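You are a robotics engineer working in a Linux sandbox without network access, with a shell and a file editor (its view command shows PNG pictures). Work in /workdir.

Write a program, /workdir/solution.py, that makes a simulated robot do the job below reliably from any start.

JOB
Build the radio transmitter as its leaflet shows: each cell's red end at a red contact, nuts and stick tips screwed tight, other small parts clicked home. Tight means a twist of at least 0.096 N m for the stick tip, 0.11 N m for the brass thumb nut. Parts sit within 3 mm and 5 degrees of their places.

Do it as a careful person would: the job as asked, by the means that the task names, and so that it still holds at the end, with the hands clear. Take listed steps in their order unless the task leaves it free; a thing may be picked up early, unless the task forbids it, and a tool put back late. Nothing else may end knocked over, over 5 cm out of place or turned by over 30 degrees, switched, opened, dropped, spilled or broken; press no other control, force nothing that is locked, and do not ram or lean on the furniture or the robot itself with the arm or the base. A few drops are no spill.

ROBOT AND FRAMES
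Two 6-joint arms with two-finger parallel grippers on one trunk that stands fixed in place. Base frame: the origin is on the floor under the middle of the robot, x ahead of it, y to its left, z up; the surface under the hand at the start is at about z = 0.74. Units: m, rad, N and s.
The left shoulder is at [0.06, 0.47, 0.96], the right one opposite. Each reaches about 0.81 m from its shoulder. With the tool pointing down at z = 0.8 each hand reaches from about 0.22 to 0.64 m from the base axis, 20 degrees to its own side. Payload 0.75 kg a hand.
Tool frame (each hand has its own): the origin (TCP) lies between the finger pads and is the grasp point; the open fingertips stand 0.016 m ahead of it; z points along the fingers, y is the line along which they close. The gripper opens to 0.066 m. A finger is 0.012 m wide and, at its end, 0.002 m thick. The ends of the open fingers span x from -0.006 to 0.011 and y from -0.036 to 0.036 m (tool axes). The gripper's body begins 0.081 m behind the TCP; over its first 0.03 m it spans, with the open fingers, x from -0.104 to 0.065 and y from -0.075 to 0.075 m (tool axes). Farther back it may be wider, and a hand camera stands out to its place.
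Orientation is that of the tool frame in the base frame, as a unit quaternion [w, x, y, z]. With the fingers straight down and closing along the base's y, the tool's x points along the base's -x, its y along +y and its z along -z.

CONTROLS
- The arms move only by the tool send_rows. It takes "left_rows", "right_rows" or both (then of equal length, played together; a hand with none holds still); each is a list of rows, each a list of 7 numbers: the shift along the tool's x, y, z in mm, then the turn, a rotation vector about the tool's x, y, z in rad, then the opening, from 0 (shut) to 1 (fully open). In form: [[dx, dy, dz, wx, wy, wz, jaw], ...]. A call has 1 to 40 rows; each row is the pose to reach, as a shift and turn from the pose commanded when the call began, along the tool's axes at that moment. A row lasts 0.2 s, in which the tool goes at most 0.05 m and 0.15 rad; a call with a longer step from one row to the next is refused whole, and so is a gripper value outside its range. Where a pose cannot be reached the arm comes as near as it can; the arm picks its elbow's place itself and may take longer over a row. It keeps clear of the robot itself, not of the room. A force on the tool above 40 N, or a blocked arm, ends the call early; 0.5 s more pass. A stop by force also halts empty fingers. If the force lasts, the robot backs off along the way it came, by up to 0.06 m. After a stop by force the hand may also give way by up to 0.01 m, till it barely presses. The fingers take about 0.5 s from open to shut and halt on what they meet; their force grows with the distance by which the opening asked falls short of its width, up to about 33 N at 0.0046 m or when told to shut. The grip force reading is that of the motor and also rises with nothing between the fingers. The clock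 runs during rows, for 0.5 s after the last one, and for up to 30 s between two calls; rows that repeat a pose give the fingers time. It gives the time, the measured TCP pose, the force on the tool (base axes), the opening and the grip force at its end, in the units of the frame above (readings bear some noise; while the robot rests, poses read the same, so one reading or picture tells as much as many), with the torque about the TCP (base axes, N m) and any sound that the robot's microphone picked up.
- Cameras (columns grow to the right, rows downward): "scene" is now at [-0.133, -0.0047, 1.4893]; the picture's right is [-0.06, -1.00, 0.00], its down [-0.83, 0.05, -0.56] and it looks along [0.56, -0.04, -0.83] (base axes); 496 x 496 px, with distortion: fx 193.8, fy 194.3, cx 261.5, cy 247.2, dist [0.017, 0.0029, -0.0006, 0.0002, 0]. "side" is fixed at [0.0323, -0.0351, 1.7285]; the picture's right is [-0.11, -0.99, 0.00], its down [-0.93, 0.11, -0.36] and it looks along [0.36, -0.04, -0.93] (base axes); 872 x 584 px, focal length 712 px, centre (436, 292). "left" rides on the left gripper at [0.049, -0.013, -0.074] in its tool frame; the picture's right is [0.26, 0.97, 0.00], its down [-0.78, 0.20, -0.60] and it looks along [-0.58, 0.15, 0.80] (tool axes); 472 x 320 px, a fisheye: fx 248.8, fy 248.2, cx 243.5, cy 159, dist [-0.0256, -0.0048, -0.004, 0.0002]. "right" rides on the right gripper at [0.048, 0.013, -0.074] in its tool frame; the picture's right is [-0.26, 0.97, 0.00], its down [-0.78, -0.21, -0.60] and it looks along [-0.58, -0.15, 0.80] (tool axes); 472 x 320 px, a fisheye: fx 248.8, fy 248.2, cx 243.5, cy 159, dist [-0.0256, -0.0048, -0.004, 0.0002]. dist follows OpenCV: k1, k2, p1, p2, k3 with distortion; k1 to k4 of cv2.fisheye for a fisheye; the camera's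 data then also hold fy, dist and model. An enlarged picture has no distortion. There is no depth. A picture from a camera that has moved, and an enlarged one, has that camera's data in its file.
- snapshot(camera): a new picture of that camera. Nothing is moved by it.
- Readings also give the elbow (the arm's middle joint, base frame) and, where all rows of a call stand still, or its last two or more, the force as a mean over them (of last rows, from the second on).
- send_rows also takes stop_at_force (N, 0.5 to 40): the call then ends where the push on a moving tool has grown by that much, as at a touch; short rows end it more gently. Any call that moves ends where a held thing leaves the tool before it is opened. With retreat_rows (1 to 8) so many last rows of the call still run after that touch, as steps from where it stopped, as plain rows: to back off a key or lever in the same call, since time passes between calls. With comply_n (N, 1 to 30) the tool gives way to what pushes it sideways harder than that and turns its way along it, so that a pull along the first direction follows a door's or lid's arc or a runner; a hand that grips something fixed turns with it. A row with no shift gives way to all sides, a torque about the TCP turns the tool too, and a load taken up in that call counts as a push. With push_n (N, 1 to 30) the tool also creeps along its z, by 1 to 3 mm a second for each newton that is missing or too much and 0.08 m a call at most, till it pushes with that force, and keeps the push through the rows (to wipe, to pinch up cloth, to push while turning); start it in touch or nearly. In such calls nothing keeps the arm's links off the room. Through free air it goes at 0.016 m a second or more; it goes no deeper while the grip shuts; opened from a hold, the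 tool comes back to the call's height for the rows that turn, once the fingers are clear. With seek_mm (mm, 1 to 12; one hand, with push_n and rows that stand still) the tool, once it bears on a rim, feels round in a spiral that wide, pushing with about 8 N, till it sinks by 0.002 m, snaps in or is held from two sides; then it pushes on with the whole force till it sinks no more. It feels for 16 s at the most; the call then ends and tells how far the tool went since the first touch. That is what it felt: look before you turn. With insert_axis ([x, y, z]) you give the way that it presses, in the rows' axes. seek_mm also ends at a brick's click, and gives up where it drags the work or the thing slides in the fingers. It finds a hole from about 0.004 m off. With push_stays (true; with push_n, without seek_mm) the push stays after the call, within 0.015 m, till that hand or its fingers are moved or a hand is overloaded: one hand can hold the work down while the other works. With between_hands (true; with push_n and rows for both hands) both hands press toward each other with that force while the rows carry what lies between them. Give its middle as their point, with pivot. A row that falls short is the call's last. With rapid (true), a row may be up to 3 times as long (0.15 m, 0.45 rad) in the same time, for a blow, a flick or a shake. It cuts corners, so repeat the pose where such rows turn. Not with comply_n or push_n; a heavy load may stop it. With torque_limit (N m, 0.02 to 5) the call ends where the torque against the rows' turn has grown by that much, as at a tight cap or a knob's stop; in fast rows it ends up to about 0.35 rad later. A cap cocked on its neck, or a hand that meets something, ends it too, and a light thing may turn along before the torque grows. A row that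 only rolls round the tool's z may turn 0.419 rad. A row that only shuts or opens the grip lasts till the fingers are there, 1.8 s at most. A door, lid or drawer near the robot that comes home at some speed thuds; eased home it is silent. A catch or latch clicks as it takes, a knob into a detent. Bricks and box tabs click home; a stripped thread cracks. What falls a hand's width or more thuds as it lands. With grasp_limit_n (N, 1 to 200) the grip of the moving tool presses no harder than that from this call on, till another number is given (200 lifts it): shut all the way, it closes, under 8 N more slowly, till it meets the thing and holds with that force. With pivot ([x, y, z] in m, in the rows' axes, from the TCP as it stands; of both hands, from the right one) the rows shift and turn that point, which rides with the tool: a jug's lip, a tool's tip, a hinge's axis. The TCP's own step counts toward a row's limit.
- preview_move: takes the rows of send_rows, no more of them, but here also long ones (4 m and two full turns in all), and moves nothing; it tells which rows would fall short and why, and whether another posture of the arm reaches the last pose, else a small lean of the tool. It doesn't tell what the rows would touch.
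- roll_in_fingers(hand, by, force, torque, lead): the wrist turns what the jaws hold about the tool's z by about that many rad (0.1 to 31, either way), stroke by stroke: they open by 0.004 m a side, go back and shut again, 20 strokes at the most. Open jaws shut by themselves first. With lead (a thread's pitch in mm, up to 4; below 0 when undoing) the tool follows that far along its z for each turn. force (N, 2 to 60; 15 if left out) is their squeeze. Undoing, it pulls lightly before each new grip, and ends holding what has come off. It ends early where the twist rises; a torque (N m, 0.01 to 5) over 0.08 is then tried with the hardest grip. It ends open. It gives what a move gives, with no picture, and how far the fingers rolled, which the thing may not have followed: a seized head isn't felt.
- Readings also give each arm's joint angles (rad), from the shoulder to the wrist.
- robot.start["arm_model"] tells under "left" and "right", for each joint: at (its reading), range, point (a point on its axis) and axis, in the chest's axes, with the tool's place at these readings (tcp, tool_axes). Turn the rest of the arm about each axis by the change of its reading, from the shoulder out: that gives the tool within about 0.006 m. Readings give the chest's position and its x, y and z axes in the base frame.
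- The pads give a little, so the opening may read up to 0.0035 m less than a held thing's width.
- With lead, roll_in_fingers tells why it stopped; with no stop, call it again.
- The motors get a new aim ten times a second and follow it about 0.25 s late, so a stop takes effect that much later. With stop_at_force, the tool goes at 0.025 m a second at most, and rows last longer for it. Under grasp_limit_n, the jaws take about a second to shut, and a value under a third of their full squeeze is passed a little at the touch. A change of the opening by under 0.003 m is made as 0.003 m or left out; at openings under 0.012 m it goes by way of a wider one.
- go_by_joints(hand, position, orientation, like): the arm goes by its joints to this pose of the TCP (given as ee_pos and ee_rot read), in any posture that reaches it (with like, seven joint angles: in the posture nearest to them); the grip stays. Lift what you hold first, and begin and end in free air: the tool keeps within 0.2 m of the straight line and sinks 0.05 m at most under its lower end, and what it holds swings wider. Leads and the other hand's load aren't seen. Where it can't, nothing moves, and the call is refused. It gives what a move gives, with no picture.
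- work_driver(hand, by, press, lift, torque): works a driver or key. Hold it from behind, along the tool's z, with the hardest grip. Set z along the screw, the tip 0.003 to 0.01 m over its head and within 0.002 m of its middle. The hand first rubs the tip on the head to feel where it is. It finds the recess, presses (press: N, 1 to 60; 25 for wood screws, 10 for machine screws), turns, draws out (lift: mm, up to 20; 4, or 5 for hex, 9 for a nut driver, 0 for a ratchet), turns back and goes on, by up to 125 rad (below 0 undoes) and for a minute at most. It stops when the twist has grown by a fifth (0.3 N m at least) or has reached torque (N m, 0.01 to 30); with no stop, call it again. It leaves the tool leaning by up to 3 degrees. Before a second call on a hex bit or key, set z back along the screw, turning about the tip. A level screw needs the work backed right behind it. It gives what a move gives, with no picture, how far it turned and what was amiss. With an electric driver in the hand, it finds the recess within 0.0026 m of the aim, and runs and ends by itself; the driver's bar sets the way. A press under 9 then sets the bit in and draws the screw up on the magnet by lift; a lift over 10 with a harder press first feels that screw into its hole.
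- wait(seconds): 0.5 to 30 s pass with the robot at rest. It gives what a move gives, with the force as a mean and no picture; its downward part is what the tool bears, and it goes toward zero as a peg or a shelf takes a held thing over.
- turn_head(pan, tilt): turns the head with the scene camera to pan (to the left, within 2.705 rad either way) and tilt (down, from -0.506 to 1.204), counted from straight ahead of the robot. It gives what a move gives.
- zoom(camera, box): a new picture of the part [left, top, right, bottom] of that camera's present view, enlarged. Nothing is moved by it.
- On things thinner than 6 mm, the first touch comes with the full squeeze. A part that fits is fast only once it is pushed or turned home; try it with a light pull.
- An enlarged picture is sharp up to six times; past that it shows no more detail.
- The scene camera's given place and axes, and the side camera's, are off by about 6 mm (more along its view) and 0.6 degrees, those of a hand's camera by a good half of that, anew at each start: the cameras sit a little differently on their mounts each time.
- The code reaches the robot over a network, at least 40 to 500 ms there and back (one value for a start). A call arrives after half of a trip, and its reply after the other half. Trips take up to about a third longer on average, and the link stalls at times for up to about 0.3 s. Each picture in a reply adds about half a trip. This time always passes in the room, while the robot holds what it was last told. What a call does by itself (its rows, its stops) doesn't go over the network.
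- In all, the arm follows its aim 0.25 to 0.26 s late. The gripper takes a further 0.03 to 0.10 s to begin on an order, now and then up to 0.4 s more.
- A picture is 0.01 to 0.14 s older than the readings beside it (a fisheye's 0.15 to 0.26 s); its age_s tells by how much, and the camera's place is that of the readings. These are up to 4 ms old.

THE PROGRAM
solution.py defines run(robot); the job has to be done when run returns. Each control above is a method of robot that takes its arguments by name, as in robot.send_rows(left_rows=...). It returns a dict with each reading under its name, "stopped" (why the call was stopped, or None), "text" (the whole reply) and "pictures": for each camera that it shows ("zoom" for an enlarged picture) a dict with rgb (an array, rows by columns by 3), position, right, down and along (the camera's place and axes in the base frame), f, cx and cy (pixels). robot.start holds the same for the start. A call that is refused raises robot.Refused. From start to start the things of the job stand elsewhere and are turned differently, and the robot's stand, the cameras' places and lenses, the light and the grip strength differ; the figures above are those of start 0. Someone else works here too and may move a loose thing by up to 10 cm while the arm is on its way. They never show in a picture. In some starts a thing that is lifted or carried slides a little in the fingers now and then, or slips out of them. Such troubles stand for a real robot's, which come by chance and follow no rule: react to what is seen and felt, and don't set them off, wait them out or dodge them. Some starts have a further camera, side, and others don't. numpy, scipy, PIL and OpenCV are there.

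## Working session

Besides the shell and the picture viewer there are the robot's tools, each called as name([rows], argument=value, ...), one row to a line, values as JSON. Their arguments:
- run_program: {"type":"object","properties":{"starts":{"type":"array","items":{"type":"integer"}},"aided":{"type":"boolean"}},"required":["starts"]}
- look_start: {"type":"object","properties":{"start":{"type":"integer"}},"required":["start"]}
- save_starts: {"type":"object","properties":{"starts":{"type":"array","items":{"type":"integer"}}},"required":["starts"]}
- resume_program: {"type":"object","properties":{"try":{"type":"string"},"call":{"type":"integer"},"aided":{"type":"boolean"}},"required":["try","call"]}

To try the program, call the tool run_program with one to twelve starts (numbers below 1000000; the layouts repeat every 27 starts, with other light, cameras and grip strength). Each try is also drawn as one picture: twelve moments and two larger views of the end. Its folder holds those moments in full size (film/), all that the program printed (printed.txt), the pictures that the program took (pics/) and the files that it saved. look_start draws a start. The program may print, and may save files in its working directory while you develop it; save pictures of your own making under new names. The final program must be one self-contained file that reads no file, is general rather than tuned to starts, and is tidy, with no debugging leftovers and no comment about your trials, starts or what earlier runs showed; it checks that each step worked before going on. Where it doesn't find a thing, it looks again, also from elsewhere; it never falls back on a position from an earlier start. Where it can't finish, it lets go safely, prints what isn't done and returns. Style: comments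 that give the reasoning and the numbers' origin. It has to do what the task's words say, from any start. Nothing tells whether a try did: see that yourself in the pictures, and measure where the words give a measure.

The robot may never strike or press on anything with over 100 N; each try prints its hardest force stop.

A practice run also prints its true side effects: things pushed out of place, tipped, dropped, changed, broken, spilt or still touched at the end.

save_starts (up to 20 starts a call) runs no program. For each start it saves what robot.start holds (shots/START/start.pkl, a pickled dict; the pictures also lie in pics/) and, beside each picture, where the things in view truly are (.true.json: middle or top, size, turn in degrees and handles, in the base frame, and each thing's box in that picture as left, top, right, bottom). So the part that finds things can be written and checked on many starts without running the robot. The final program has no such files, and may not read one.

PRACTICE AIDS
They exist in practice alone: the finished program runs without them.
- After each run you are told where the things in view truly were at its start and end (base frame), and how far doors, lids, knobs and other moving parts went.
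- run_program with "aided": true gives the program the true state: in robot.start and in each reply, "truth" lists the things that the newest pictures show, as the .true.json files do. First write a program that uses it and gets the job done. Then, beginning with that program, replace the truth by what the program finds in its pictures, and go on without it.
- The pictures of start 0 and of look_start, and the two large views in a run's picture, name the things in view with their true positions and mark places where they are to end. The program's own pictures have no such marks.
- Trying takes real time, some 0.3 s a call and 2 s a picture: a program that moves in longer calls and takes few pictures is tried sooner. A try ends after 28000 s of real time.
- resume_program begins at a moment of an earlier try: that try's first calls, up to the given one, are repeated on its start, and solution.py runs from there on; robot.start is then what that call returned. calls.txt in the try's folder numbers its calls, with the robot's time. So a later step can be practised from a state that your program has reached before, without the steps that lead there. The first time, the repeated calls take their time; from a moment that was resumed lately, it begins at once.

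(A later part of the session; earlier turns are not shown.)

```bash
cd /workdir && cat src/00_head.py src/10_geometry.py src/15_kit.py
```

```text
"""Builds the radio transmitter kit with two arms, in the order of its leaflet.

The head camera finds the board, the case and the loose parts. Each hand camera first measures, on
the case, where its own arm truly is, and then measures each part before and after it is gripped.
A planner picks the hand and the grip, and sets a part down in between where it has to be turned
over or handed across. Parts are seated by feel, and every step is checked in a picture.
"""

import contextlib
import functools
import itertools
from dataclasses import dataclass

import cv2
import numpy as np
from scipy.spatial.transform import Rotation
# ----------------------------------------------------------------------------------------------
# Rigid motions. Poses are 4 x 4 matrices, lengths are in mm and angles in rad throughout.
# ----------------------------------------------------------------------------------------------

DEG = np.pi / 180
EX, EY, EZ = np.eye(3)


def unit(v):
    return np.asarray(v, float) / max(np.linalg.norm(v), 1e-12)


def rot(v):
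    """Rotation matrix of a rotation vector."""
    return cv2.Rodrigues(np.asarray(v, float))[0]


def about_y(a):
    """The rotation matrix for an angle, or one for each of many."""
    c, s, R = np.cos(a), np.sin(a), np.zeros(np.shape(a) + (3, 3))
    R[..., 0, 0], R[..., 0, 2], R[..., 2, 0], R[..., 2, 2], R[..., 1, 1] = c, s, -s, c, 1
    return R


def about_z(a):
    c, s, R = np.cos(a), np.sin(a), np.zeros(np.shape(a) + (3, 3))
    R[..., 0, 0], R[..., 0, 1], R[..., 1, 0], R[..., 1, 1], R[..., 2, 2] = c, -s, s, c, 1
    return R


def rotvec(R):
    return Rotation.from_matrix(R).as_rotvec()


def angle_between(a, b):
    return float(np.arccos(np.clip(unit(a) @ unit(b), -1, 1)))


def swing(a, b):
    """The smallest rotation that takes direction a to direction b."""
    axis = np.cross(a, b)
    if np.linalg.norm(axis) < 1e-9:
        axis = np.cross(a, EX if abs(unit(a)[0]) < 0.9 else EY)
    return rot(unit(axis) * angle_between(a, b))


def pose(p=(0, 0, 0), R=np.eye(3)):
    """A pose from a place and a rotation; many of either give many poses."""
    T = np.zeros(np.broadcast_shapes(np.shape(p)[:-1], R.shape[:-2]) + (4, 4))
    T[..., :3, :3], T[..., :3, 3], T[..., 3, 3] = R, p, 1
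    return T


def inv(T):
    return pose(-T[:3, :3].T @ T[:3, 3], T[:3, :3].T)


def apply(T, points):
    return np.asarray(points, float) @ T[:3, :3].T + T[:3, 3]


def shifted(T, d):
    return pose(T[:3, 3] + d, T[:3, :3])


def about(pivot, R):
    """The motion that turns everything by R about a point."""
    return pose(pivot - R @ pivot, R)


def nudged(T, d):
    """T shifted by d[:3] and turned about its own origin by d[3:], both in the outer axes."""
    return pose(T[:3, 3] + d[:3], rot(d[3:]) @ T[:3, :3])


def gap(T, U):
    """The nudge that takes T to U."""
    return np.r_[U[:3, 3] - T[:3, 3], rotvec(U[:3, :3] @ T[:3, :3].T)]


def ramp(x, low, high):
    return np.clip((x - low) / (high - low), 0, 1)


def skew(v):
    return np.array([[0, -v[2], v[1]], [v[2], 0, -v[0]], [-v[1], v[0], 0]])


def spread(mm, degrees, frame=None, T=None):
    """Covariance of a nudge with these standard deviations (one or three each).

    With a frame, they hold along its axes and about its origin, and the nudge is that of the pose T.
    """
    C = np.diag(np.r_[np.ones(3) * mm, np.ones(3) * degrees * DEG] ** 2)
    if frame is None:
        return C
    carry = np.eye(6)
    carry[:3, 3:] = skew(frame[:3, 3] - T[:3, 3])
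    A = carry @ np.kron(np.eye(2), frame[:3, :3])
    return A @ C @ A.T


# ----------------------------------------------------------------------------------------------
# Shapes: a mesh is a list of convex pieces, which can be drawn and have edges to look for.
# ----------------------------------------------------------------------------------------------

# The kit's colours, as the cameras show them on a level face.
PAINTS = dict(table=(190, 195, 195), board=(112, 128, 148), wood=(140, 105, 60), mat=(55, 115, 95),
              black=(52, 54, 62), hole=(25, 26, 30), metal=(170, 175, 185), white=(235, 238, 240),
              green=(45, 125, 75), teal=(50, 145, 145), lime=(180, 215, 160), blue=(70, 118, 205),
              purple=(125, 85, 200), red=(190, 40, 40), orange=(250, 165, 95), gold=(205, 180, 70),
              brass=(150, 120, 45), bore=(70, 60, 30), chrome=(250, 250, 255))
PAINT = {name: number for number, name in enumerate(PAINTS)}


class Piece:
    """The convex solid between a lower and an upper ring of points (counter-clockwise from above).

    On a round piece the edges between the side faces count only where they form the outline.
    """

    def __init__(self, low, high, colour, top=None, bottom=None, is_round=False):
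        self.low, self.high, self.is_round = np.array(low, float), np.array(high, float), is_round
        self.colours = colour, top or colour, bottom or colour

    def moved(self, T):
        return Piece(apply(T, self.low), apply(T, self.high), *self.colours, self.is_round)


def ring(points, z):
    return np.c_[points, np.full(len(points), z)]


def oblong(x, y, dx, dy, z):
    return ring(np.array([[-1, -1], [1, -1], [1, 1], [-1, 1]]) * [dx / 2, dy / 2] + [x, y], z)


def block(x, y, dx, dy, z0, z1, colour, top=None):
    return Piece(oblong(x, y, dx, dy, z0), oblong(x, y, dx, dy, z1), colour, top)


def rod(r, z0, z1, colour, at=(0, 0), r1=None, sides=24, top=None, bottom=None, phase=0.0):
    a = phase + np.arange(sides) * 2 * np.pi / sides
    circle = np.c_[np.cos(a), np.sin(a)]
    return Piece(ring(circle * r + at, z0), ring(circle * (r if r1 is None else r1) + at, z1),
                 colour, top, bottom, sides > 8)


def fence(x, y, dx, dy, wall, z0, z1, colour):
    """Four walls round an opening of dx by dy."""
    return ([block(x + s * (dx + wall) / 2, y, wall, dy + 2 * wall, z0, z1, colour) for s in (-1, 1)]
            + [block(x, y + s * (dy + wall) / 2, dx, wall, z0, z1, colour) for s in (-1, 1)])


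class Mesh:
    def __init__(self, pieces):
        self.pieces = pieces
        self.faces, colours, ends, sides, smooth = [], [], [], [], []
        for piece in pieces:
            low, high, n, k = piece.low, piece.high, len(piece.low), len(self.faces)
            self.faces += [high, low[::-1]]
            colours += [piece.colours[1], piece.colours[2]] + [piece.colours[0]] * n
            for i in range(n):
                j = (i + 1) % n
                self.faces.append(np.array([low[i], low[j], high[j], high[i]]))
                ends += [(high[i], high[j]), (low[i], low[j]), (low[j], high[j])]
                sides += [(k + 2 + i, k), (k + 2 + i, k + 1), (k + 2 + i, k + 2 + j)]
                smooth += [False, False, piece.is_round]
        self.paints, self.ends = np.array([PAINT[c] for c in colours]), np.array(ends)
        self.colours = np.array([PAINTS[c] for c in colours], np.float32)
        self.sides, self.smooth = np.array(sides), np.array(smooth)
        self.normals = np.array([unit(np.cross(f[len(f) // 2] - f[0], f[3 * len(f) // 4] - f[len(f) // 4]))
                                 for f in self.faces])
        self.levels = np.array([n @ f.mean(0) for n, f in zip(self.normals, self.faces)])
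        self.points = np.vstack(self.faces)
        self.first = np.cumsum([0] + [len(f) for f in self.faces])

    def contains(self, points):
        outside = points @ self.normals.T > self.levels
        starts = np.cumsum([0] + [len(piece.low) + 2 for piece in self.pieces[:-1]])
        return ~np.logical_or.reduceat(outside, starts, axis=1).all(1)
# ----------------------------------------------------------------------------------------------
# The kit. Sizes are measured in hand-camera pictures, to about 0.3 mm. The bench frame has its
# origin on the board's top under the case's middle, x towards the leaflet and y to the left.
# A part's own frame has its origin in the middle of its underside, z up as it is fitted.
# ----------------------------------------------------------------------------------------------

TABLE = -8.0                                # the board is this thick
BOARD_X, BOARD_Y = (-200, 138), (-299, 299)
AERIAL_HOLDER = pose((-50, -255, 1))


def board_pieces():
    pieces = [block(-31.8, 0, 337.2, 597.6, TABLE + 1, 0, 'wood', top='board'),
              block(-35.5, 0, 369, 619.2, TABLE, TABLE + 1, 'mat')]
    pieces += fence(*AERIAL_HOLDER[:2, 3], 17, 17, 6, 0, 12, 'black')
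    pieces += fence(-145, -60, 7.4, 31.4, 9.2, 0, 8.4, 'black')     # for the display
    for y in (-150, -195):                                          # for the stick tips
        pieces += fence(-165, y, 15, 15, 4, 0, 5, 'black')
    return pieces + [block(x + a * 11.9, 215 + b * 22.3, 3.8, 4.3, 0, 4.7, 'black')     # cradles for the cells
                     for x in (-170, -125) for a in (-1, 1) for b in (-1, 1)]


def case_pieces():
    pieces = [block(0, 0, 132, 190, 0, 5.5, 'black'), block(15, 0, 84, 46, 5.5, 5.6, 'green')]
    pieces += fence(0, 0, 120, 178.3, 2.1, 5.5, 11.4, 'black')      # the rim that centres the cover
    pieces += fence(42, 0, 25, 37, 2.1, 5.6, 11.5, 'black')         # the radio's socket
    pieces += fence(-12, 0, 8, 32, 1.6, 5.6, 23, 'black') + [block(-12, 0, 8, 32, 5.6, 16, 'hole')]     # the display's
    for s in (1, -1):
        pieces += fence(6, s * 52, 47, 47, 2.2, 5.5, 11.5, 'black')                     # a stick unit's
        pot, stud, y = (51, s * 48), (6, s * 84), s * 41
        pieces += [rod(4.9, 5.5, 27.4, 'black', pot), rod(6.5, 27.4, 33.6, 'green', pot),
                   rod(2.9, 33.6, 50.4, 'metal', pot),
                   rod(4.35, 5.5, 37, 'brass', stud, sides=6, phase=np.pi / 6), rod(2.4, 37, 47.8, 'metal', stud)]
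        # A cell's bay: its bed, a red contact at the -y end, a black one, and four clips.
        pieces += [block(-44, y, 13.9, 66.5, 5.5, 8.6, 'black'), block(-44, y - 34.6, 17.5, 2.65, 5.5, 21.4, 'red'),
                   block(-44, y + 34.6, 17.5, 2.65, 5.5, 21.4, 'black')]
        pieces += [block(-44 + a * 10.9, y + b * 25, 2, 7.5, 5.5, 17.9, 'black') for a in (1, -1) for b in (1, -1)]
    return pieces


def cover_pieces():
    """Holes are drawn as thin dark discs."""
    pieces = [block(0, 0, 132, 190, 0, 34, 'metal', top='white'), block(10.5, 0, 21.4, 13, 34, 50, 'black'),
              block(-47, 0, 21.7, 167, 34, 34.05, 'teal'), block(-12, 0, 18.3, 37.2, 34, 34.05, 'black'),
              rod(4.9, 34, 34.05, 'hole', (42, 0), sides=12)]
    for s in (1, -1):
        pieces += [rod(19.8, 34, 34.05, 'black', (6, s * 52), sides=32), rod(3, 34, 34.05, 'black', (6, s * 84), sides=12),
                   rod(4.4, 34, 34.05, 'hole', (51, s * 48), sides=12)]
    return pieces


def finger_pieces(opening):
    """The fingers in the tool frame: wedges that thicken towards the gripper's body."""
    def section(s, x0, x1, inner, outer, z):
        return oblong((x0 + x1) / 2, s * (opening + inner + outer) / 2, x1 - x0, outer - inner, z)

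    return [piece for s in (1, -1) for piece in (
        Piece(section(s, -17, 18, 2.5, 27, -36), section(s, -1.5, 9, 0, 2.2, 16), 'black'),
        Piece(section(s, -25, 22, 5, 42, -81), section(s, -17, 18, 2.5, 27, -36), 'black'))]


BOARD, CASE = Mesh(board_pieces()), Mesh(case_pieces())
# Room kept for what stands round the board: the leaflet, which leans back by 33 degrees, the tray
# and its bottles, the shirts and the rag.
SURROUNDINGS = Mesh([Piece(oblong(280, -10, 240, 620, TABLE), oblong(360, -10, 80, 620, 250), 'table'),
                     block(-40, 522, 380, 400, TABLE, 22, 'table'), block(-40, 560, 380, 400, TABLE, 100, 'table'),
                     block(-50, -535, 260, 400, TABLE, 35, 'table'), block(220, -530, 280, 400, TABLE, 45, 'table')])
PITCH = 0.8         # of the threads
UPRIGHT, LYING, UPSIDE_DOWN = (0, 0), (0, 90), (0, 180)


@dataclass(eq=False)
class Kind:
    name: str
    pieces: list
    colour: str         # what it is told by
    symmetry: int       # in how many turns about z it looks and fits the same; 0 if it is round
    pinches: list       # places for the pads: (point, axis along which they close, width, price)
    rests: list         # attitudes that it keeps on the board, in degrees about x and about y
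    rights: float       # from so many degrees it falls back upright; half of its tipping angle
    seats: list         # its places in the case
    entry: float        # how far above its seat it may first touch
    clicks: bool = False
    twist: float = 0.0  # N m at which it counts as tight, if it is screwed on

    def __post_init__(self):
        self.mesh = Mesh(self.pieces)
        self.corners = np.unique(self.mesh.points.round(1), axis=0)
        self.middle = (self.corners.min(0) + self.corners.max(0)) / 2
        self.radius = np.linalg.norm(self.corners - self.middle, axis=1).max()


def pair(x, y, z, R=np.eye(3)):
    return [pose((x, y, z), R), pose((x, -y, z), R)]


CELL = Kind('cell', [rod(9, 0, 52, 'purple', bottom='metal'), rod(9, 52, 64.6, 'red', top='metal')], 'purple', 0,
            [((0, 0, 32.3), EY, 18, 0)], [LYING], 0,
            [shifted(T, 32.3 * EY) for T in pair(-44, 41, 17.6, rot(90 * DEG * EX))], 12.8, True)    # red end towards -y
STICK = Kind('stick unit', [block(0, 0, 46, 46, 0, 29.5, 'black'), rod(18.3, 29.5, 34.5, 'metal', top='white', sides=32),
                            rod(15.5, 34.5, 34.6, 'black', sides=32), rod(2.8, 34.5, 49.5, 'black', sides=12),
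                            rod(2.2, 49.5, 57, 'metal', sides=12)], 'black', 4,
             [((0, 0, 21), EY, 46, 0)], [UPRIGHT, LYING], 25, pair(6, 52, 5.5), 6)
RADIO = Kind('radio module', [Piece(oblong(0, 0, 21, 33, 0), oblong(0, 0, 24, 36, 1.5), 'orange'),
                              block(0, 0, 24, 36, 1.5, 16, 'orange'), rod(3.8, 16, 35, 'gold', sides=12),
                              rod(2.4, 35, 43, 'gold', sides=12)], 'orange', 2,
             [((0, 0, 11), EY, 36, 0), ((0, 0, 11), EX, 24, 0), ((0, 12, 8), EZ, 16, 0.5)]
             + [((0, 0, 25), about_z(a * DEG) @ EY, 7.6, 0.2) for a in (0, 45, 90, 135)],
             [UPRIGHT, LYING, (90, 0)], 22, [pose((42, 0, 5.5))], 6, True)
DISPLAY = Kind('display', [block(0, 0, 6, 30, 0, 7, 'black'), block(0, 0, 24, 42, 7, 8.6, 'blue'),
                           block(0, 0, 21.4, 39.4, 8.6, 19, 'chrome'),
                           block(0, 0, 17, 36, 19, 19.05, 'lime')], 'lime', 2,
               [((0, 0, z), axis, width, price) for z, price in ((16, 0), (11.5, 0.4)) for axis, width in ((EX, 23.6), (EY, 41.6))],
               [UPRIGHT, LYING, UPSIDE_DOWN], 0, [pose((-12, 0, 15.4))], 7.6, True)
COVER = Kind('cover', cover_pieces(), 'teal', 1, [((10.5, 0, 44), EX, 22, 0), ((10.5, 0, 44), EY, 13.5, 0.3)], [UPRIGHT], 0,
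             [pose((0, 0, 5.5))], 14)
NUT = Kind('thumb nut', [rod(6.4, 0, 3, 'gold'), rod(9.9, 3, 13, 'gold'), rod(2.8, 13, 13.05, 'bore', sides=12),
                         rod(3.8, -0.05, 0, 'bore', sides=12)], 'gold', 0,
           [((0, 0, 8.5), EY, 19.7, 0), ((0, 0, 5.5), EY, 19.7, 0.4), ((0, 0, 6.5), EZ, 13, 0.5)], [UPRIGHT, LYING, UPSIDE_DOWN], 20, pair(6, 84, 39.4), 8.4, twist=0.11)
KNOB = Kind('trim knob', [rod(8.85, 0, 14.6, 'blue'), rod(6.4, 14.6, 15, 'metal'), rod(3, -0.05, 0, 'hole', sides=12)], 'blue', 0,
            [((0, 0, 8.5), EY, 18, 0), ((0, 0, 6), EY, 18, 0.4), ((0, 0, 7.5), EZ, 15, 0.5)], [UPRIGHT, LYING, UPSIDE_DOWN], 25, pair(51, 48, 40.8), 9.6, True)
TIP = Kind('stick tip', [rod(6.3, 0, 8, 'red'), rod(6.6, 8, 20, 'red'), rod(2.8, -0.05, 0, 'hole', sides=12)], 'red', 0,
           [((0, 0, 13), EY, 13.2, 0), ((0, 0, 10), EZ, 20, 0.5)], [UPRIGHT, LYING, UPSIDE_DOWN], 15, pair(6, 52, 55.5), 7, twist=0.096)
AERIAL = Kind('aerial', [rod(6.4, 0, 26, 'black'), rod(6.4, 26, 34, 'black', r1=4.5), rod(4.5, 34, 91, 'black', r1=3.8)],
              'black', 0, [((0, 0, 20), EY, 12.8, 0), ((0, 0, 45), EY, 8.8, 0.8)], [LYING], 0, [pose((42, 0, 40.5))], 8, True)
# The empty case can be slid about by the display's socket.
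EMPTY_CASE = Kind('case', CASE.pieces, 'black', 1, [((-12, 0, 19), EY, 35.2, 0), ((-12, 0, 19), EX, 11.2, 0)], [UPRIGHT], 0, [], 0)
LEAFLET = CELL, STICK, RADIO, DISPLAY, COVER, NUT, KNOB, TIP, AERIAL        # in the order of its steps
```

run_program(starts=[115,121,124,126,132,156])

```text
start 115: the program ran to its end; ended at 2197 s after 1263 calls; force stops 0; side effects: none; picture: runs/040_start115/film.png
truly, at the start (base frame, m): stick unit middle [0.446, -0.166, 0.776], turned -11.0 degrees; stick unit middle [0.588, -0.276, 0.776], turned -91.0 degrees; transmitter cover middle [0.51, 0.185, 0.773], turned 0.0 degrees; lithium cell middle [0.306, 0.119, 0.757], turned -107.0 degrees; stick tip middle [0.295, -0.156, 0.755], turned 62.0 degrees; trim knob middle [0.265, -0.071, 0.748], turned -90.0 degrees; brass thumb nut middle [0.3, -0.287, 0.754], turned 56.0 degrees; lithium cell middle [0.337, 0.204, 0.757], turned -1.0 degrees; stick tip middle [0.3, -0.232, 0.755], turned 126.0 degrees; trim knob middle [0.51, -0.234, 0.756], turned 22.0 degrees; brass thumb nut middle [0.442, -0.311, 0.754], turned 112.0 degrees; display module middle [0.582, -0.009, 0.757], turned 91.0 degrees; radio module middle [0.437, -0.234, 0.76], turned 35.0 degrees; transmitter aerial middle [0.435, -0.275, 0.794], turned -90.0 degrees; grey project board middle [0.455, -0.02, 0.75], turned -90.0 degrees; transmitter case middle [0.485, -0.02, 0.773], turned -90.0 degrees
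truly, at the end (base frame, m): stick unit middle [0.485, -0.069, 0.782], turned 90.0 degrees; stick unit middle [0.484, 0.034, 0.782], turned -90.0 degrees; transmitter cover middle [0.51, 0.185, 0.773], turned 0.0 degrees; lithium cell middle [0.434, 0.023, 0.766], turned -89.0 degrees; stick tip middle [0.293, -0.156, 0.754], turned 153.0 degrees; trim knob middle [0.265, -0.071, 0.748], turned -90.0 degrees; brass thumb nut middle [0.3, -0.287, 0.754], turned 56.0 degrees; lithium cell middle [0.434, -0.059, 0.766], turned -90.0 degrees; stick tip middle [0.299, -0.233, 0.754], turned -144.0 degrees; trim knob middle [0.51, -0.234, 0.756], turned 22.0 degrees; brass thumb nut middle [0.442, -0.311, 0.754], turned 112.0 degrees; display module middle [0.558, 0.01, 0.757], turned 119.0 degrees; radio module middle [0.52, -0.017, 0.776], turned 90.0 degrees; transmitter aerial middle [0.435, -0.275, 0.794], turned -90.0 degrees; dusting brush middle [0.34, 0.465, 0.783], turned -90.0 degrees; flux jar middle [0.345, 0.365, 0.765], turned -90.0 degrees
[('display', 1), ('cover', 1), ('thumb nut', 2), ('trim knob', 2), ('stick tip', 2), ('aerial', 1)] there is no way to take the display
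calls 1263 real 1033 s

start 121: the program ran to its end; ended at 1384 s after 816 calls; force stops 0; side effects: none; picture: runs/040_start121/film.png
truly, at the start (base frame, m): stick unit middle [0.556, -0.162, 0.776], turned -93.0 degrees; stick unit middle [0.467, -0.217, 0.776], turned -24.0 degrees; transmitter cover middle [0.51, 0.185, 0.773], turned 0.0 degrees; lithium cell middle [0.315, 0.195, 0.757], turned -90.0 degrees; stick tip middle [0.275, -0.112, 0.746], turned 160.0 degrees; trim knob middle [0.31, 0.084, 0.756], turned -26.0 degrees; brass thumb nut middle [0.29, -0.31, 0.754], turned 151.0 degrees; lithium cell middle [0.346, 0.117, 0.757], turned -88.0 degrees; stick tip middle [0.34, -0.151, 0.754], turned 101.0 degrees; trim knob middle [0.506, -0.158, 0.756], turned -177.0 degrees; brass thumb nut middle [0.405, -0.22, 0.754], turned 112.0 degrees; display module middle [0.592, 0.01, 0.757], turned 155.0 degrees; radio module middle [0.278, -0.16, 0.759], turned 131.0 degrees; transmitter aerial middle [0.435, -0.275, 0.794], turned -90.0 degrees; grey project board middle [0.455, -0.02, 0.75], turned -90.0 degrees; transmitter case middle [0.485, -0.02, 0.773], turned -90.0 degrees
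truly, at the end (base frame, m): stick unit middle [0.489, 0.029, 0.782], turned -1.0 degrees; stick unit middle [0.486, -0.074, 0.782], turned 89.0 degrees; transmitter cover middle [0.51, 0.185, 0.773], turned 0.0 degrees; lithium cell middle [0.436, -0.063, 0.766], turned -91.0 degrees; stick tip middle [0.275, -0.112, 0.746], turned 160.0 degrees; trim knob middle [0.31, 0.084, 0.756], turned -26.0 degrees; brass thumb nut middle [0.29, -0.31, 0.754], turned 151.0 degrees; lithium cell middle [0.438, 0.019, 0.767], turned -92.0 degrees; stick tip middle [0.34, -0.151, 0.754], turned 101.0 degrees; trim knob middle [0.506, -0.158, 0.756], turned -177.0 degrees; brass thumb nut middle [0.405, -0.22, 0.754], turned 112.0 degrees; display module middle [0.592, 0.01, 0.757], turned 155.0 degrees; radio module middle [0.523, -0.023, 0.776], turned -91.0 degrees; transmitter aerial middle [0.435, -0.275, 0.794], turned -90.0 degrees; dusting brush middle [0.34, 0.465, 0.783], turned -90.0 degrees; flux jar middle [0.345, 0.365, 0.765], turned -90.0 degrees
[('display', 1), ('cover', 1), ('thumb nut', 2), ('trim knob', 2), ('stick tip', 2), ('aerial', 1)] there is no way to take the display
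calls 816 real 706 s

start 124: the program ran to its end; ended at 1385 s after 884 calls; force stops 0; side effects: none; picture: runs/040_start124/film.png
truly, at the start (base frame, m): stick unit middle [0.594, -0.152, 0.776], turned -118.0 degrees; stick unit middle [0.551, -0.259, 0.776], turned -103.0 degrees; transmitter cover middle [0.51, 0.185, 0.773], turned 0.0 degrees; lithium cell middle [0.33, 0.268, 0.757], turned 170.0 degrees; stick tip middle [0.295, -0.111, 0.755], turned -138.0 degrees; trim knob middle [0.365, -0.199, 0.756], turned -178.0 degrees; brass thumb nut middle [0.276, -0.301, 0.748], turned 153.0 degrees; lithium cell middle [0.362, 0.12, 0.757], turned 60.0 degrees; stick tip middle [0.298, -0.142, 0.755], turned -22.0 degrees; trim knob middle [0.468, -0.263, 0.756], turned 128.0 degrees; brass thumb nut middle [0.431, -0.213, 0.754], turned 145.0 degrees; display module middle [0.587, -0.022, 0.757], turned -14.0 degrees; radio module middle [0.347, -0.299, 0.76], turned -169.0 degrees; transmitter aerial middle [0.435, -0.275, 0.794], turned -90.0 degrees; grey project board middle [0.455, -0.02, 0.75], turned -90.0 degrees; transmitter case middle [0.485, -0.02, 0.773], turned -90.0 degrees
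truly, at the end (base frame, m): stick unit middle [0.489, -0.073, 0.782], turned -90.0 degrees; stick unit middle [0.489, 0.031, 0.782], turned 180.0 degrees; transmitter cover middle [0.51, 0.185, 0.773], turned 0.0 degrees; lithium cell middle [0.439, -0.062, 0.766], turned -90.0 degrees; stick tip middle [0.296, -0.112, 0.754], turned -47.0 degrees; trim knob middle [0.365, -0.199, 0.756], turned -178.0 degrees; brass thumb nut middle [0.276, -0.301, 0.748], turned 153.0 degrees; lithium cell middle [0.439, 0.02, 0.766], turned -90.0 degrees; stick tip middle [0.298, -0.14, 0.754], turned 64.0 degrees; trim knob middle [0.468, -0.263, 0.756], turned 128.0 degrees; brass thumb nut middle [0.431, -0.213, 0.754], turned 145.0 degrees; display module middle [0.585, -0.008, 0.757], turned 15.0 degrees; radio module middle [0.525, -0.021, 0.776], turned -90.0 degrees; transmitter aerial middle [0.435, -0.275, 0.794], turned -90.0 degrees; dusting brush middle [0.34, 0.465, 0.783], turned -90.0 degrees; flux jar middle [0.345, 0.365, 0.765], turned -90.0 degrees
[('display', 1), ('cover', 1), ('thumb nut', 2), ('trim knob', 2), ('stick tip', 2), ('aerial', 1)] there is no way to take the display
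calls 884 real 717 s

start 126: the program ran to its end; ended at 4175 s after 2362 calls; force stops 0; side effects: none; picture: runs/040_start126/film.png
truly, at the start (base frame, m): stick unit middle [0.397, -0.173, 0.776], turned -88.0 degrees; stick unit middle [0.508, -0.277, 0.776], turned 66.0 degrees; transmitter cover middle [0.51, 0.185, 0.773], turned 0.0 degrees; lithium cell middle [0.293, 0.242, 0.757], turned -21.0 degrees; stick tip middle [0.32, -0.17, 0.758], turned -90.0 degrees; trim knob middle [0.587, -0.045, 0.756], turned 81.0 degrees; brass thumb nut middle [0.291, -0.316, 0.754], turned 92.0 degrees; lithium cell middle [0.345, 0.124, 0.757], turned 154.0 degrees; stick tip middle [0.296, -0.208, 0.755], turned -57.0 degrees; trim knob middle [0.303, -0.02, 0.756], turned -77.0 degrees; brass thumb nut middle [0.402, -0.251, 0.754], turned 81.0 degrees; display module middle [0.489, -0.142, 0.757], turned 173.0 degrees; radio module middle [0.328, -0.133, 0.76], turned -51.0 degrees; transmitter aerial middle [0.435, -0.275, 0.794], turned -90.0 degrees; grey project board middle [0.455, -0.02, 0.75], turned -90.0 degrees; transmitter case middle [0.485, -0.02, 0.773], turned -90.0 degrees
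truly, at the end (base frame, m): stick unit middle [0.476, -0.09, 0.782], turned 88.0 degrees; stick unit middle [0.479, 0.014, 0.782], turned -3.0 degrees; transmitter cover middle [0.472, -0.038, 0.779], turned -92.0 degrees; lithium cell middle [0.426, -0.078, 0.767], turned -91.0 degrees; stick tip middle [0.476, -0.09, 0.814], turned -25.0 degrees; trim knob middle [0.524, 0.009, 0.797], turned 153.0 degrees; brass thumb nut middle [0.48, 0.046, 0.794], turned 16.0 degrees; lithium cell middle [0.428, 0.004, 0.766], turned -92.0 degrees; stick tip middle [0.479, 0.014, 0.814], turned 157.0 degrees; trim knob middle [0.521, -0.087, 0.797], turned -86.0 degrees; brass thumb nut middle [0.475, -0.122, 0.794], turned 120.0 degrees; display module middle [0.459, -0.037, 0.774], turned -91.0 degrees; radio module middle [0.513, -0.039, 0.776], turned 88.0 degrees; transmitter aerial middle [0.513, -0.039, 0.835], turned -5.0 degrees; dusting brush middle [0.34, 0.465, 0.783], turned -90.0 degrees; flux jar middle [0.345, 0.365, 0.765], turned -90.0 degrees
built there is no way to take the stick tip
calls 2362 real 2122 s

start 132: the program ran to its end; ended at 3495 s after 2320 calls; force stops 0; side effects: none; picture: runs/040_start132/film.png
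truly, at the start (base frame, m): stick unit middle [0.608, -0.206, 0.776], turned 98.0 degrees; stick unit middle [0.67, -0.34, 0.776], turned 46.0 degrees; transmitter cover middle [0.56, 0.135, 0.773], turned 0.0 degrees; lithium cell middle [0.338, 0.107, 0.757], turned 92.0 degrees; stick tip middle [0.376, -0.192, 0.755], turned 85.0 degrees; trim knob middle [0.52, -0.358, 0.756], turned 105.0 degrees; brass thumb nut middle [0.36, -0.299, 0.754], turned -54.0 degrees; lithium cell middle [0.393, 0.072, 0.757], turned -23.0 degrees; stick tip middle [0.37, -0.265, 0.758], turned -90.0 degrees; trim knob middle [0.553, -0.285, 0.756], turned 24.0 degrees; brass thumb nut middle [0.433, -0.348, 0.754], turned -133.0 degrees; display module middle [0.453, -0.266, 0.757], turned 175.0 degrees; radio module middle [0.39, -0.02, 0.76], turned 144.0 degrees; transmitter aerial middle [0.485, -0.325, 0.794], turned -90.0 degrees; folded club t-shirt middle [0.48, -0.518, 0.771], turned -89.0 degrees; folded club t-shirt middle [0.488, -0.513, 0.75], turned -91.0 degrees
truly, at the end (base frame, m): stick unit middle [0.513, -0.12, 0.782], turned -174.0 degrees; stick unit middle [0.499, -0.017, 0.782], turned 6.0 degrees; transmitter cover middle [0.5, -0.069, 0.779], turned -83.0 degrees; lithium cell middle [0.451, -0.034, 0.766], turned -83.0 degrees; stick tip middle [0.499, -0.017, 0.814], turned -159.0 degrees; trim knob middle [0.545, -0.015, 0.797], turned 57.0 degrees; brass thumb nut middle [0.517, -0.152, 0.794], turned 60.0 degrees; lithium cell middle [0.462, -0.115, 0.766], turned -83.0 degrees; stick tip middle [0.513, -0.12, 0.814], turned 31.0 degrees; trim knob middle [0.557, -0.11, 0.797], turned 75.0 degrees; brass thumb nut middle [0.496, 0.015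, 0.794], turned -135.0 degrees; display module middle [0.488, -0.07, 0.774], turned -83.0 degrees; radio module middle [0.542, -0.064, 0.776], turned -83.0 degrees; transmitter aerial middle [0.542, -0.064, 0.835], turned 29.0 degrees; dusting brush middle [0.39, 0.415, 0.783], turned -90.0 degrees; alcohol bottle middle [0.495, 0.42, 0.788], turned -90.0 degrees
built None
calls 2320 real 1945 s

start 156: the program ran to its end; ended at 4045 s after 2591 calls; force stops 0; side effects: none; picture: runs/040_start156/film.png
truly, at the start (base frame, m): stick unit middle [0.568, -0.271, 0.776], turned 116.0 degrees; stick unit middle [0.671, -0.328, 0.776], turned -69.0 degrees; transmitter cover middle [0.56, 0.135, 0.773], turned 0.0 degrees; lithium cell middle [0.331, 0.1, 0.756], turned -179.0 degrees; stick tip middle [0.348, -0.16, 0.755], turned -64.0 degrees; trim knob middle [0.521, -0.347, 0.756], turned -43.0 degrees; brass thumb nut middle [0.308, -0.299, 0.746], turned -134.0 degrees; lithium cell middle [0.392, 0.062, 0.757], turned 178.0 degrees; stick tip middle [0.37, -0.265, 0.758], turned -90.0 degrees; trim knob middle [0.325, -0.212, 0.748], turned 41.0 degrees; brass thumb nut middle [0.453, -0.287, 0.754], turned 47.0 degrees; display module middle [0.363, -0.099, 0.757], turned 75.0 degrees; radio module middle [0.632, -0.098, 0.76], turned 85.0 degrees; transmitter aerial middle [0.485, -0.325, 0.794], turned -90.0 degrees; folded club t-shirt middle [0.48, -0.518, 0.771], turned -89.0 degrees; folded club t-shirt middle [0.488, -0.513, 0.75], turned -91.0 degrees
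truly, at the end (base frame, m): stick unit middle [0.491, -0.012, 0.782], turned 100.0 degrees; stick unit middle [0.51, -0.115, 0.782], turned 10.0 degrees; transmitter cover middle [0.495, -0.064, 0.779], turned -80.0 degrees; lithium cell middle [0.444, -0.032, 0.766], turned -80.0 degrees; stick tip middle [0.491, -0.012, 0.814], turned 175.0 degrees; trim knob middle [0.536, -0.008, 0.797], turned -112.0 degrees; brass thumb nut middle [0.485, 0.019, 0.794], turned 145.0 degrees; lithium cell middle [0.458, -0.113, 0.767], turned -79.0 degrees; stick tip middle [0.51, -0.115, 0.814], turned -43.0 degrees; trim knob middle [0.553, -0.103, 0.797], turned -115.0 degrees; brass thumb nut middle [0.515, -0.146, 0.794], turned 105.0 degrees; display module middle [0.483, -0.067, 0.773], turned -80.0 degrees; radio module middle [0.536, -0.057, 0.776], turned 100.0 degrees; transmitter aerial middle [0.536, -0.057, 0.835], turned -127.0 degrees; dusting brush middle [0.39, 0.415, 0.783], turned -90.0 degrees; flux jar middle [0.395, 0.315, 0.765], turned -90.0 degrees
built the radio module has moved
calls 2591 real 2236 s
```

```bash
cd /workdir && cat src/50_planning.py
```

```text
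# ----------------------------------------------------------------------------------------------
# Planning: every way to hold a part has a price at every place, infinite where the hand can't be.
# A price of 1 is about the risk of setting a part down and taking it up once more.
# ----------------------------------------------------------------------------------------------

MAX_REACH = 590.0       # of the wrist from the shoulder; the arm is straight, and wild, at 606
NOTCH = 7.5 * DEG       # a stroke of screwing is planned and sent in steps of this size


def skin(pieces, spacing, low=-np.inf, high=np.inf):
    """Points about spacing apart on the sides of some pieces, between two heights."""
    points = []
    for piece in pieces:
        for share in np.linspace(0, 1, int(np.ptp([piece.low[0, 2], piece.high[0, 2]]) / spacing) + 2):
            section = piece.low + share * (piece.high - piece.low)
            for a, b in zip(section, np.roll(section, -1, 0)):
                points.append(np.linspace(a, b, int(np.linalg.norm(b - a) / spacing) + 1, endpoint=False))
    points = np.vstack(points)
    return points[(points[:, 2] >= low) & (points[:, 2] <= high)]


# The gripper's rail, motor housing, camera and wrist in the tool frame, as seen and as described.
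BODY = skin([block(0, 0, 50, 150, -111, -81, 'black'), block(-64, 0, 80, 70, -140, -81, 'black'),
             block(45, 0, 40, 56, -111, -62, 'black'), block(0, 0, 90, 90, -245, -140, 'black')], 17)


@functools.cache
def hand_shape(opening):
    """Points on the hand in three groups, each with its margins: (sideways, above, price if it is less)."""
    fingers = finger_pieces(opening)
    return ((BODY, ((8, 4, np.inf), (16, 9, 0.3))),
            (skin(fingers, 8, high=-8), ((2, 2, np.inf), (4, 3, 0.4), (8, 5, 0.2))),
            (skin(fingers, 3, low=-8), ((1, 0.4, np.inf), (2, 1.5, 0.4), (4, 2.5, 0.25), (8, 0.4, 0.1))))


class Terrain:
    """The height of some things [(mesh, pose)] over every square mm of the table."""

    SKY = View(np.zeros((1120, 680, 3), np.uint8), 1e5, 340, 560, pose(1e5 * EZ, np.diag([1.0, -1, -1])))

    def __init__(self, things):
        nearness = Drawing(self.SKY, things).nearness.astype(float)
        self.widened = {0: np.where(nearness > 0, 1e5 - 1 / np.maximum(nearness, 1e-9), TABLE).astype(np.float32)}

    @staticmethod
    def cells(points):
        return (np.clip((560.5 - points[..., 1]).astype(np.int32), 0, 1119),
                np.clip((340.5 + points[..., 0]).astype(np.int32), 0, 679))

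    def under(self, points, margin=0):
        """The greatest height within margin mm of each point; the least for a margin below 0."""
        if margin not in self.widened:
            disc = cv2.getStructuringElement(cv2.MORPH_ELLIPSE, (2 * abs(margin) + 1,) * 2)
            self.widened[margin] = (cv2.dilate if margin > 0 else cv2.erode)(self.widened[0], disc)
        return self.widened[margin][self.cells(points)]

    def crowding(self, tools, shape):
        """The price of each tool pose for how near it brings a shape (as of hand_shape) to anything."""
        price = np.zeros(len(tools))
        for points, margins in shape:
            alive = np.flatnonzero(np.isfinite(price))
            for some in np.array_split(alive, len(alive) // 1000 + 1):
                T = tools[some].astype(np.float32)
                world = points.astype(np.float32) @ T[:, :3, :3].transpose(0, 2, 1) + T[:, None, :3, 3]
                for sideways, above, fine in margins:
                    price[some] += np.where((world[..., 2] - self.under(world, sideways)).min(1) < above, fine, 0)
        return price


def terrain_of(things):
    return remembered_terrain(tuple((mesh, T.tobytes()) for mesh, T in things))


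@functools.lru_cache(6)
def remembered_terrain(things):
    return Terrain([(mesh, np.frombuffer(T).reshape(4, 4)) for mesh, T in things])


def awkwardness(hand, tools):
    """The price of each tool pose for the arm: stretched, folded, or with the wrist near a limit or straight."""
    own = inv(hand.model.base) @ tools
    q, wrist = inverse(own) - hand.model.x[:6], wrist_of(own)
    reach = np.linalg.norm(wrist, axis=-1)
    able = ((reach < MAX_REACH) & (np.hypot(wrist[..., 0], wrist[..., 1]) > 210) & (np.abs(q[..., 3]) < 2)
            & (q[..., 4] > 0.3) & (q[..., 4] < 2.1) & (np.abs(q[..., 5]) < 2.85) & clear_of_trunk(q))
    return np.where(able, ramp(reach, 550, MAX_REACH) ** 2 + 0.6 * ramp(q[..., 4], 0.65, 0.3)
                    + 0.3 * ramp(np.abs(q[..., 5]), 2.4, 2.85), np.inf)


def twins(kind, round_count):
    """The turns about its own z that leave a part looking the same."""
    count = kind.symmetry or round_count
    return pose(R=about_z(np.arange(count) * 2 * np.pi / count))


@dataclass
class Grips:
    """Poses G of the tool in a part's frame, each with the width between the pads and a price."""
    G: np.ndarray
    width: np.ndarray
    price: np.ndarray


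@functools.cache
def grips_of(kind):
    """Each pinch from every side, both ways round, deep or with the very tips, if the hand clears the part itself."""
    found = []
    for point, axis, width, price in kind.pinches:
        first, slants = -EZ, np.arange(-60, 61, 5) if kind.symmetry == 1 else np.arange(0, 181, 7.5)
        if axis is EZ:      # end to end, which serves only to get a lying part out of a tight place
            first, slants = -EY, np.arange(-90, 91, 7.5) if kind.symmetry else np.zeros(1)
        for slant, way, (depth, shallow) in itertools.product(slants * DEG, (1, -1), ((11, 0), (13.3, 0.25))):
            along = rot(slant * axis) @ first
            R = np.c_[np.cross(way * axis, along), way * axis, along]
            G = pose(point - R @ (PAD[0], 0, depth), R)
            if not kind.mesh.contains(apply(G, np.vstack([points for points, _ in hand_shape(width + 3)]))).any():
                found.append((G, width, price + shallow))
    return Grips(*map(np.array, zip(*found)))


def holding_prices(hands, terrain, poses, grips):
    """The price for each hand of each grip on the part at each of the poses: an array hands x poses x grips.

    The hand comes straight down with the jaws 2.5 mm wider on each side, so the pads must be about upright.
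    """
    upright = -poses[:, 2, :3] @ grips.G[:, :3, 2].T
    askew = np.abs(poses[:, 2, :3] @ grips.G[:, :3, 1].T)
    rows, columns = np.nonzero((upright > np.cos(56 * DEG)) & (askew < np.sin(50 * DEG)))
    tools = poses[rows] @ grips.G[columns]
    arm = np.array([awkwardness(hand, tools) if hand else np.zeros(len(tools)) for hand in hands])
    price = grips.price[columns] + 4 * askew[rows, columns] ** 2 + (np.arccos(upright[rows, columns].clip(0, 1)) / (55 * DEG)) ** 3
    for width in np.unique(grips.width):
        some = np.flatnonzero(np.isfinite(arm).any(0) & (grips.width[columns] == width))
        price[some] += terrain.crowding(tools[some], hand_shape(round(width + 5)))
    prices = np.full((len(hands), *upright.shape), np.inf, np.float32)
    prices[:, rows, columns] = arm + price
    return prices


def taking_prices(hands, terrain, kind, T):
    """The twins of a part's pose, and the holding prices for them."""
    if not kind.symmetry:
        T = nearest_twin(T, pose(R=swing(EZ, T[:3, 2]) @ about_z(np.arctan2(T[1, 2], T[0, 2]))), 0)
    poses = T @ twins(kind, 36)
    return poses, holding_prices(hands, terrain, poses, grips_of(kind))


def free_spots(terrain, kind):
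    """Places spread over the bare board that have room for the part, and a price for the lack of more."""
    spots = np.array([(x, y, 0.0) for x in range(-180, 80, 5) for y in range(-270, 280, 5)])
    room = cv2.distanceTransform((terrain.widened[0] < 0.5).astype(np.uint8), cv2.DIST_L2, 5)[terrain.cells(spots)]
    inset = np.minimum(spots[:, 0] - BOARD_X[0], BOARD_Y[1] - np.abs(spots[:, 1]))
    inset = 2 * (inset - min(0.6 * kind.radius + 10, 60))
    # Near the front and the middle both hands reach, from all sides.
    price = 0.6 * ramp(np.minimum(room - 0.9 * kind.radius, inset), 40, 0) + 0.001 * np.hypot(spots[:, 0] + 150, spots[:, 1] - 20)
    fits, chosen = (room > min(0.9 * kind.radius, 85)) & (inset > 0), []
    for k in np.argsort(price):
        if fits[k] and len(chosen) < 12 and all(np.hypot(*(spots[k] - spots[j])[:2]) > 55 for j in chosen):
            chosen.append(k)
    return spots[chosen], price[chosen]


class Plan:
    """The cheapest way for a part to a seat, from any grip: at once, or by way of rests on the board."""

    def __init__(self, hands, terrain, kind, seat):
        self.hands, self.terrain, self.kind, self.grips = hands, terrain, kind, grips_of(kind)
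        self.poses = seat @ twins(kind, 36)
        self.seats, self.rested = len(self.poses), False
        # Seating is the delicate step, so what is awkward there counts double.
        self.weight, self.remaining = np.full(self.seats, 2.0), np.zeros(self.seats)
        self.onward = 2 * holding_prices(hands, terrain, self.poses, self.grips).min(1)
        self.least = self.onward.min()

    def add_rests(self, aside=False):
        """Take in the ways to set the part down on the board, and find what remains to be paid from each."""
        kind, self.rested = self.kind, True
        spots, tightness = free_spots(self.terrain, kind)
        # A part that is let go a little aslant falls upright, which saves the wrist that much of a turn.
        aslant = [(0, kind.rights), (0, -kind.rights)] if kind.rights else []
        if kind.symmetry == 2:
            aslant += [(b, a) for a, b in aslant]
        turns = Rotation.from_euler('xy', kind.rests + aslant, degrees=True).as_matrix()
        rests = pose([-turn @ kind.middle * (1, 1, 0) - EZ * (kind.corners @ turn[2]).min() for turn in turns], turns)
        yaws = pose(R=about_z(np.arange(0, 360, 30) * DEG))
        poses = pose(spots)[:, None, None, None] @ yaws[:, None] @ rests[:, None, None] @ twins(kind, 2)
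        shape, poses = poses.shape[:4], poses.reshape(-1, 4, 4)
        prices = holding_prices(self.hands, self.terrain, poses, self.grips)
        blocked = self.terrain.crowding(poses, [(skin(kind.pieces, 8), [(4, -1.5, np.inf)])])
        for _ in range(3):
            onward = (prices + self.onward[:, None]).min((0, 2)).reshape(shape).min(3)
            # A part turns a little as it is let go, so a rest is the better for good neighbours.
            onward = np.mean([np.clip(np.roll(onward, k, 2), onward, onward + 2) for k in (-1, 0, 0, 1)], axis=0)
            if not kind.symmetry:
                standing = np.abs(turns[:, 2, 2]) > 0.999
                onward[:, standing] = onward[:, standing].min(2, keepdims=True)
            onward[:, len(kind.rests):] = onward[:, :1] + 0.15
            remaining = np.repeat(1 + onward + tightness[:, None, None], shape[3]) + blocked
            by_rest = (prices + remaining[:, None]).min(1, initial=np.inf)
            self.onward = np.minimum(self.onward, by_rest)
        if aside:
            self.onward = by_rest
        self.poses, self.remaining = np.vstack([self.poses, poses]), np.r_[self.remaining, remaining]
        self.weight = np.r_[self.weight, np.ones(len(poses))]

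    def bar_seat(self):
        """Leave only the ways that end in a rest: the part is to be moved aside, not fitted."""
        self.add_rests(aside=True)
        self.remaining[:self.seats], self.least = np.inf, np.inf

    def best_grip(self, T, terrain, rng):
        """For the part at T: the price of the whole way, the hand, the twin of T that is meant, the grip and its width."""
        poses, taking = taking_prices(self.hands, terrain, self.kind, T)
        # A little chance among grips that are about as good keeps a failure from repeating itself.
        taking += 0.25 * rng.random((len(self.hands), 1, len(self.grips.G)))
        if not self.rested and (taking + self.onward[:, None]).min() > taking.min() + self.least + 1.2:
            self.add_rests()
        total = taking + self.onward[:, None]
        side, twin, grip = np.unravel_index(total.argmin(), total.shape)
        return total.min(), self.hands[side], poses[twin], self.grips.G[grip], self.grips.width[grip]

    def best_release(self, hold, meant):
        """For the part as it is held: the price of the rest of the way, its next pose, and whether that is the seat."""
        # The margins are there to take up a grip that is a little off the one that was meant.
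        off = np.linalg.norm(apply(inv(hold.G), self.kind.corners) - apply(inv(meant), self.kind.corners), axis=1).max()
        held = Grips(np.array([hold.G, meant]), np.full(2, hold.width), np.array([0, 0.1 * off ** 2 / (1 + self.kind.radius / 30)]))
        total = self.weight * holding_prices([hold.hand], self.terrain, self.poses, held)[0].min(1) + self.remaining
        if not self.rested and total.min() > self.least + 3:
            self.add_rests()
            return self.best_release(hold, meant)
        return total.min(), self.poses[total.argmin()], total.argmin() < self.seats


def widest_stroke(hand, terrain, kind, T, G, width):
    """The longest run of twins of a round part's pose, clockwise from above, through which a grip can turn it."""
    poses = T @ twins(kind, 48)[::-1]
    price = awkwardness(hand, poses @ G) + terrain.crowding(poses @ G, hand_shape(round(width + 9)))
    fine = np.tile(price < min(price.min() + 0.7, 10), 2)
    lengths = [np.argmin(np.r_[fine[k:k + 44], False]) for k in range(48)]
    run = (np.argmax(lengths) + np.arange(max(lengths))) % 48
    return poses[run], price[run].mean() if len(run) else np.inf


def worst_seat(hands, case, cover):
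    """The highest of the least holding prices at each of the seats, with the case and the cover at these poses."""
    things, worst = [(BOARD, np.eye(4)), (CASE, case)], 0
    for kind in LEAFLET:
        for seat in kind.seats:
            prices = holding_prices(hands, Terrain(things), case @ seat @ twins(kind, 24), grips_of(kind))
            if kind is COVER:       # the board has no room to hand it across
                prices = np.maximum(prices.min((1, 2)), taking_prices(hands, Terrain(things[:1]), COVER, cover)[1].min((1, 2)))
            worst = max(worst, prices.min())
            things.append((kind.mesh, case @ seat))
    return worst


@functools.cache
def pokes():
    """Attitudes of the shut hand, slanted up to 55 degrees: the turn, the lowest point of its fingers, and a price."""
    bearing, slant, roll = np.mgrid[0:360:15, 0:56:5, 0:360:45].reshape(3, -1) * DEG
    turns, ends = about_z(bearing) @ about_y(np.pi - slant) @ about_z(roll), oblong(3.75, 0, 10.5, 4.4, 16)
    shares = np.exp(-2 * (turns[:, 2] @ ends.T))
    return turns, shares @ ends / shares.sum(1, keepdims=True), (slant / (40 * DEG)) ** 2 + 0.3 * np.abs(np.cos(roll))


def poke_prices(hands, terrain, spot):
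    """The tool poses that put the shut fingers on a spot, and each one's price for each hand."""
    turns, points, price = pokes()
    tools = pose(spot - np.einsum('nij,nj->ni', turns, points), turns)
    prices = np.array([price + awkwardness(hand, tools) for hand in hands])
    some = np.flatnonzero(np.isfinite(prices).any(0))
    prices[:, some] += terrain.crowding(tools[some], hand_shape(0))
    return tools, prices


def hardship(hands, terrain, kind, T):
    """How hard a part is to take, up to 7: the least price, lowered by every other grip that is nearly as good."""
    return -0.5 * np.log(np.exp(-taking_prices(hands, terrain, kind, T)[1].min(1) / 0.5).sum() + 1e-6)
```

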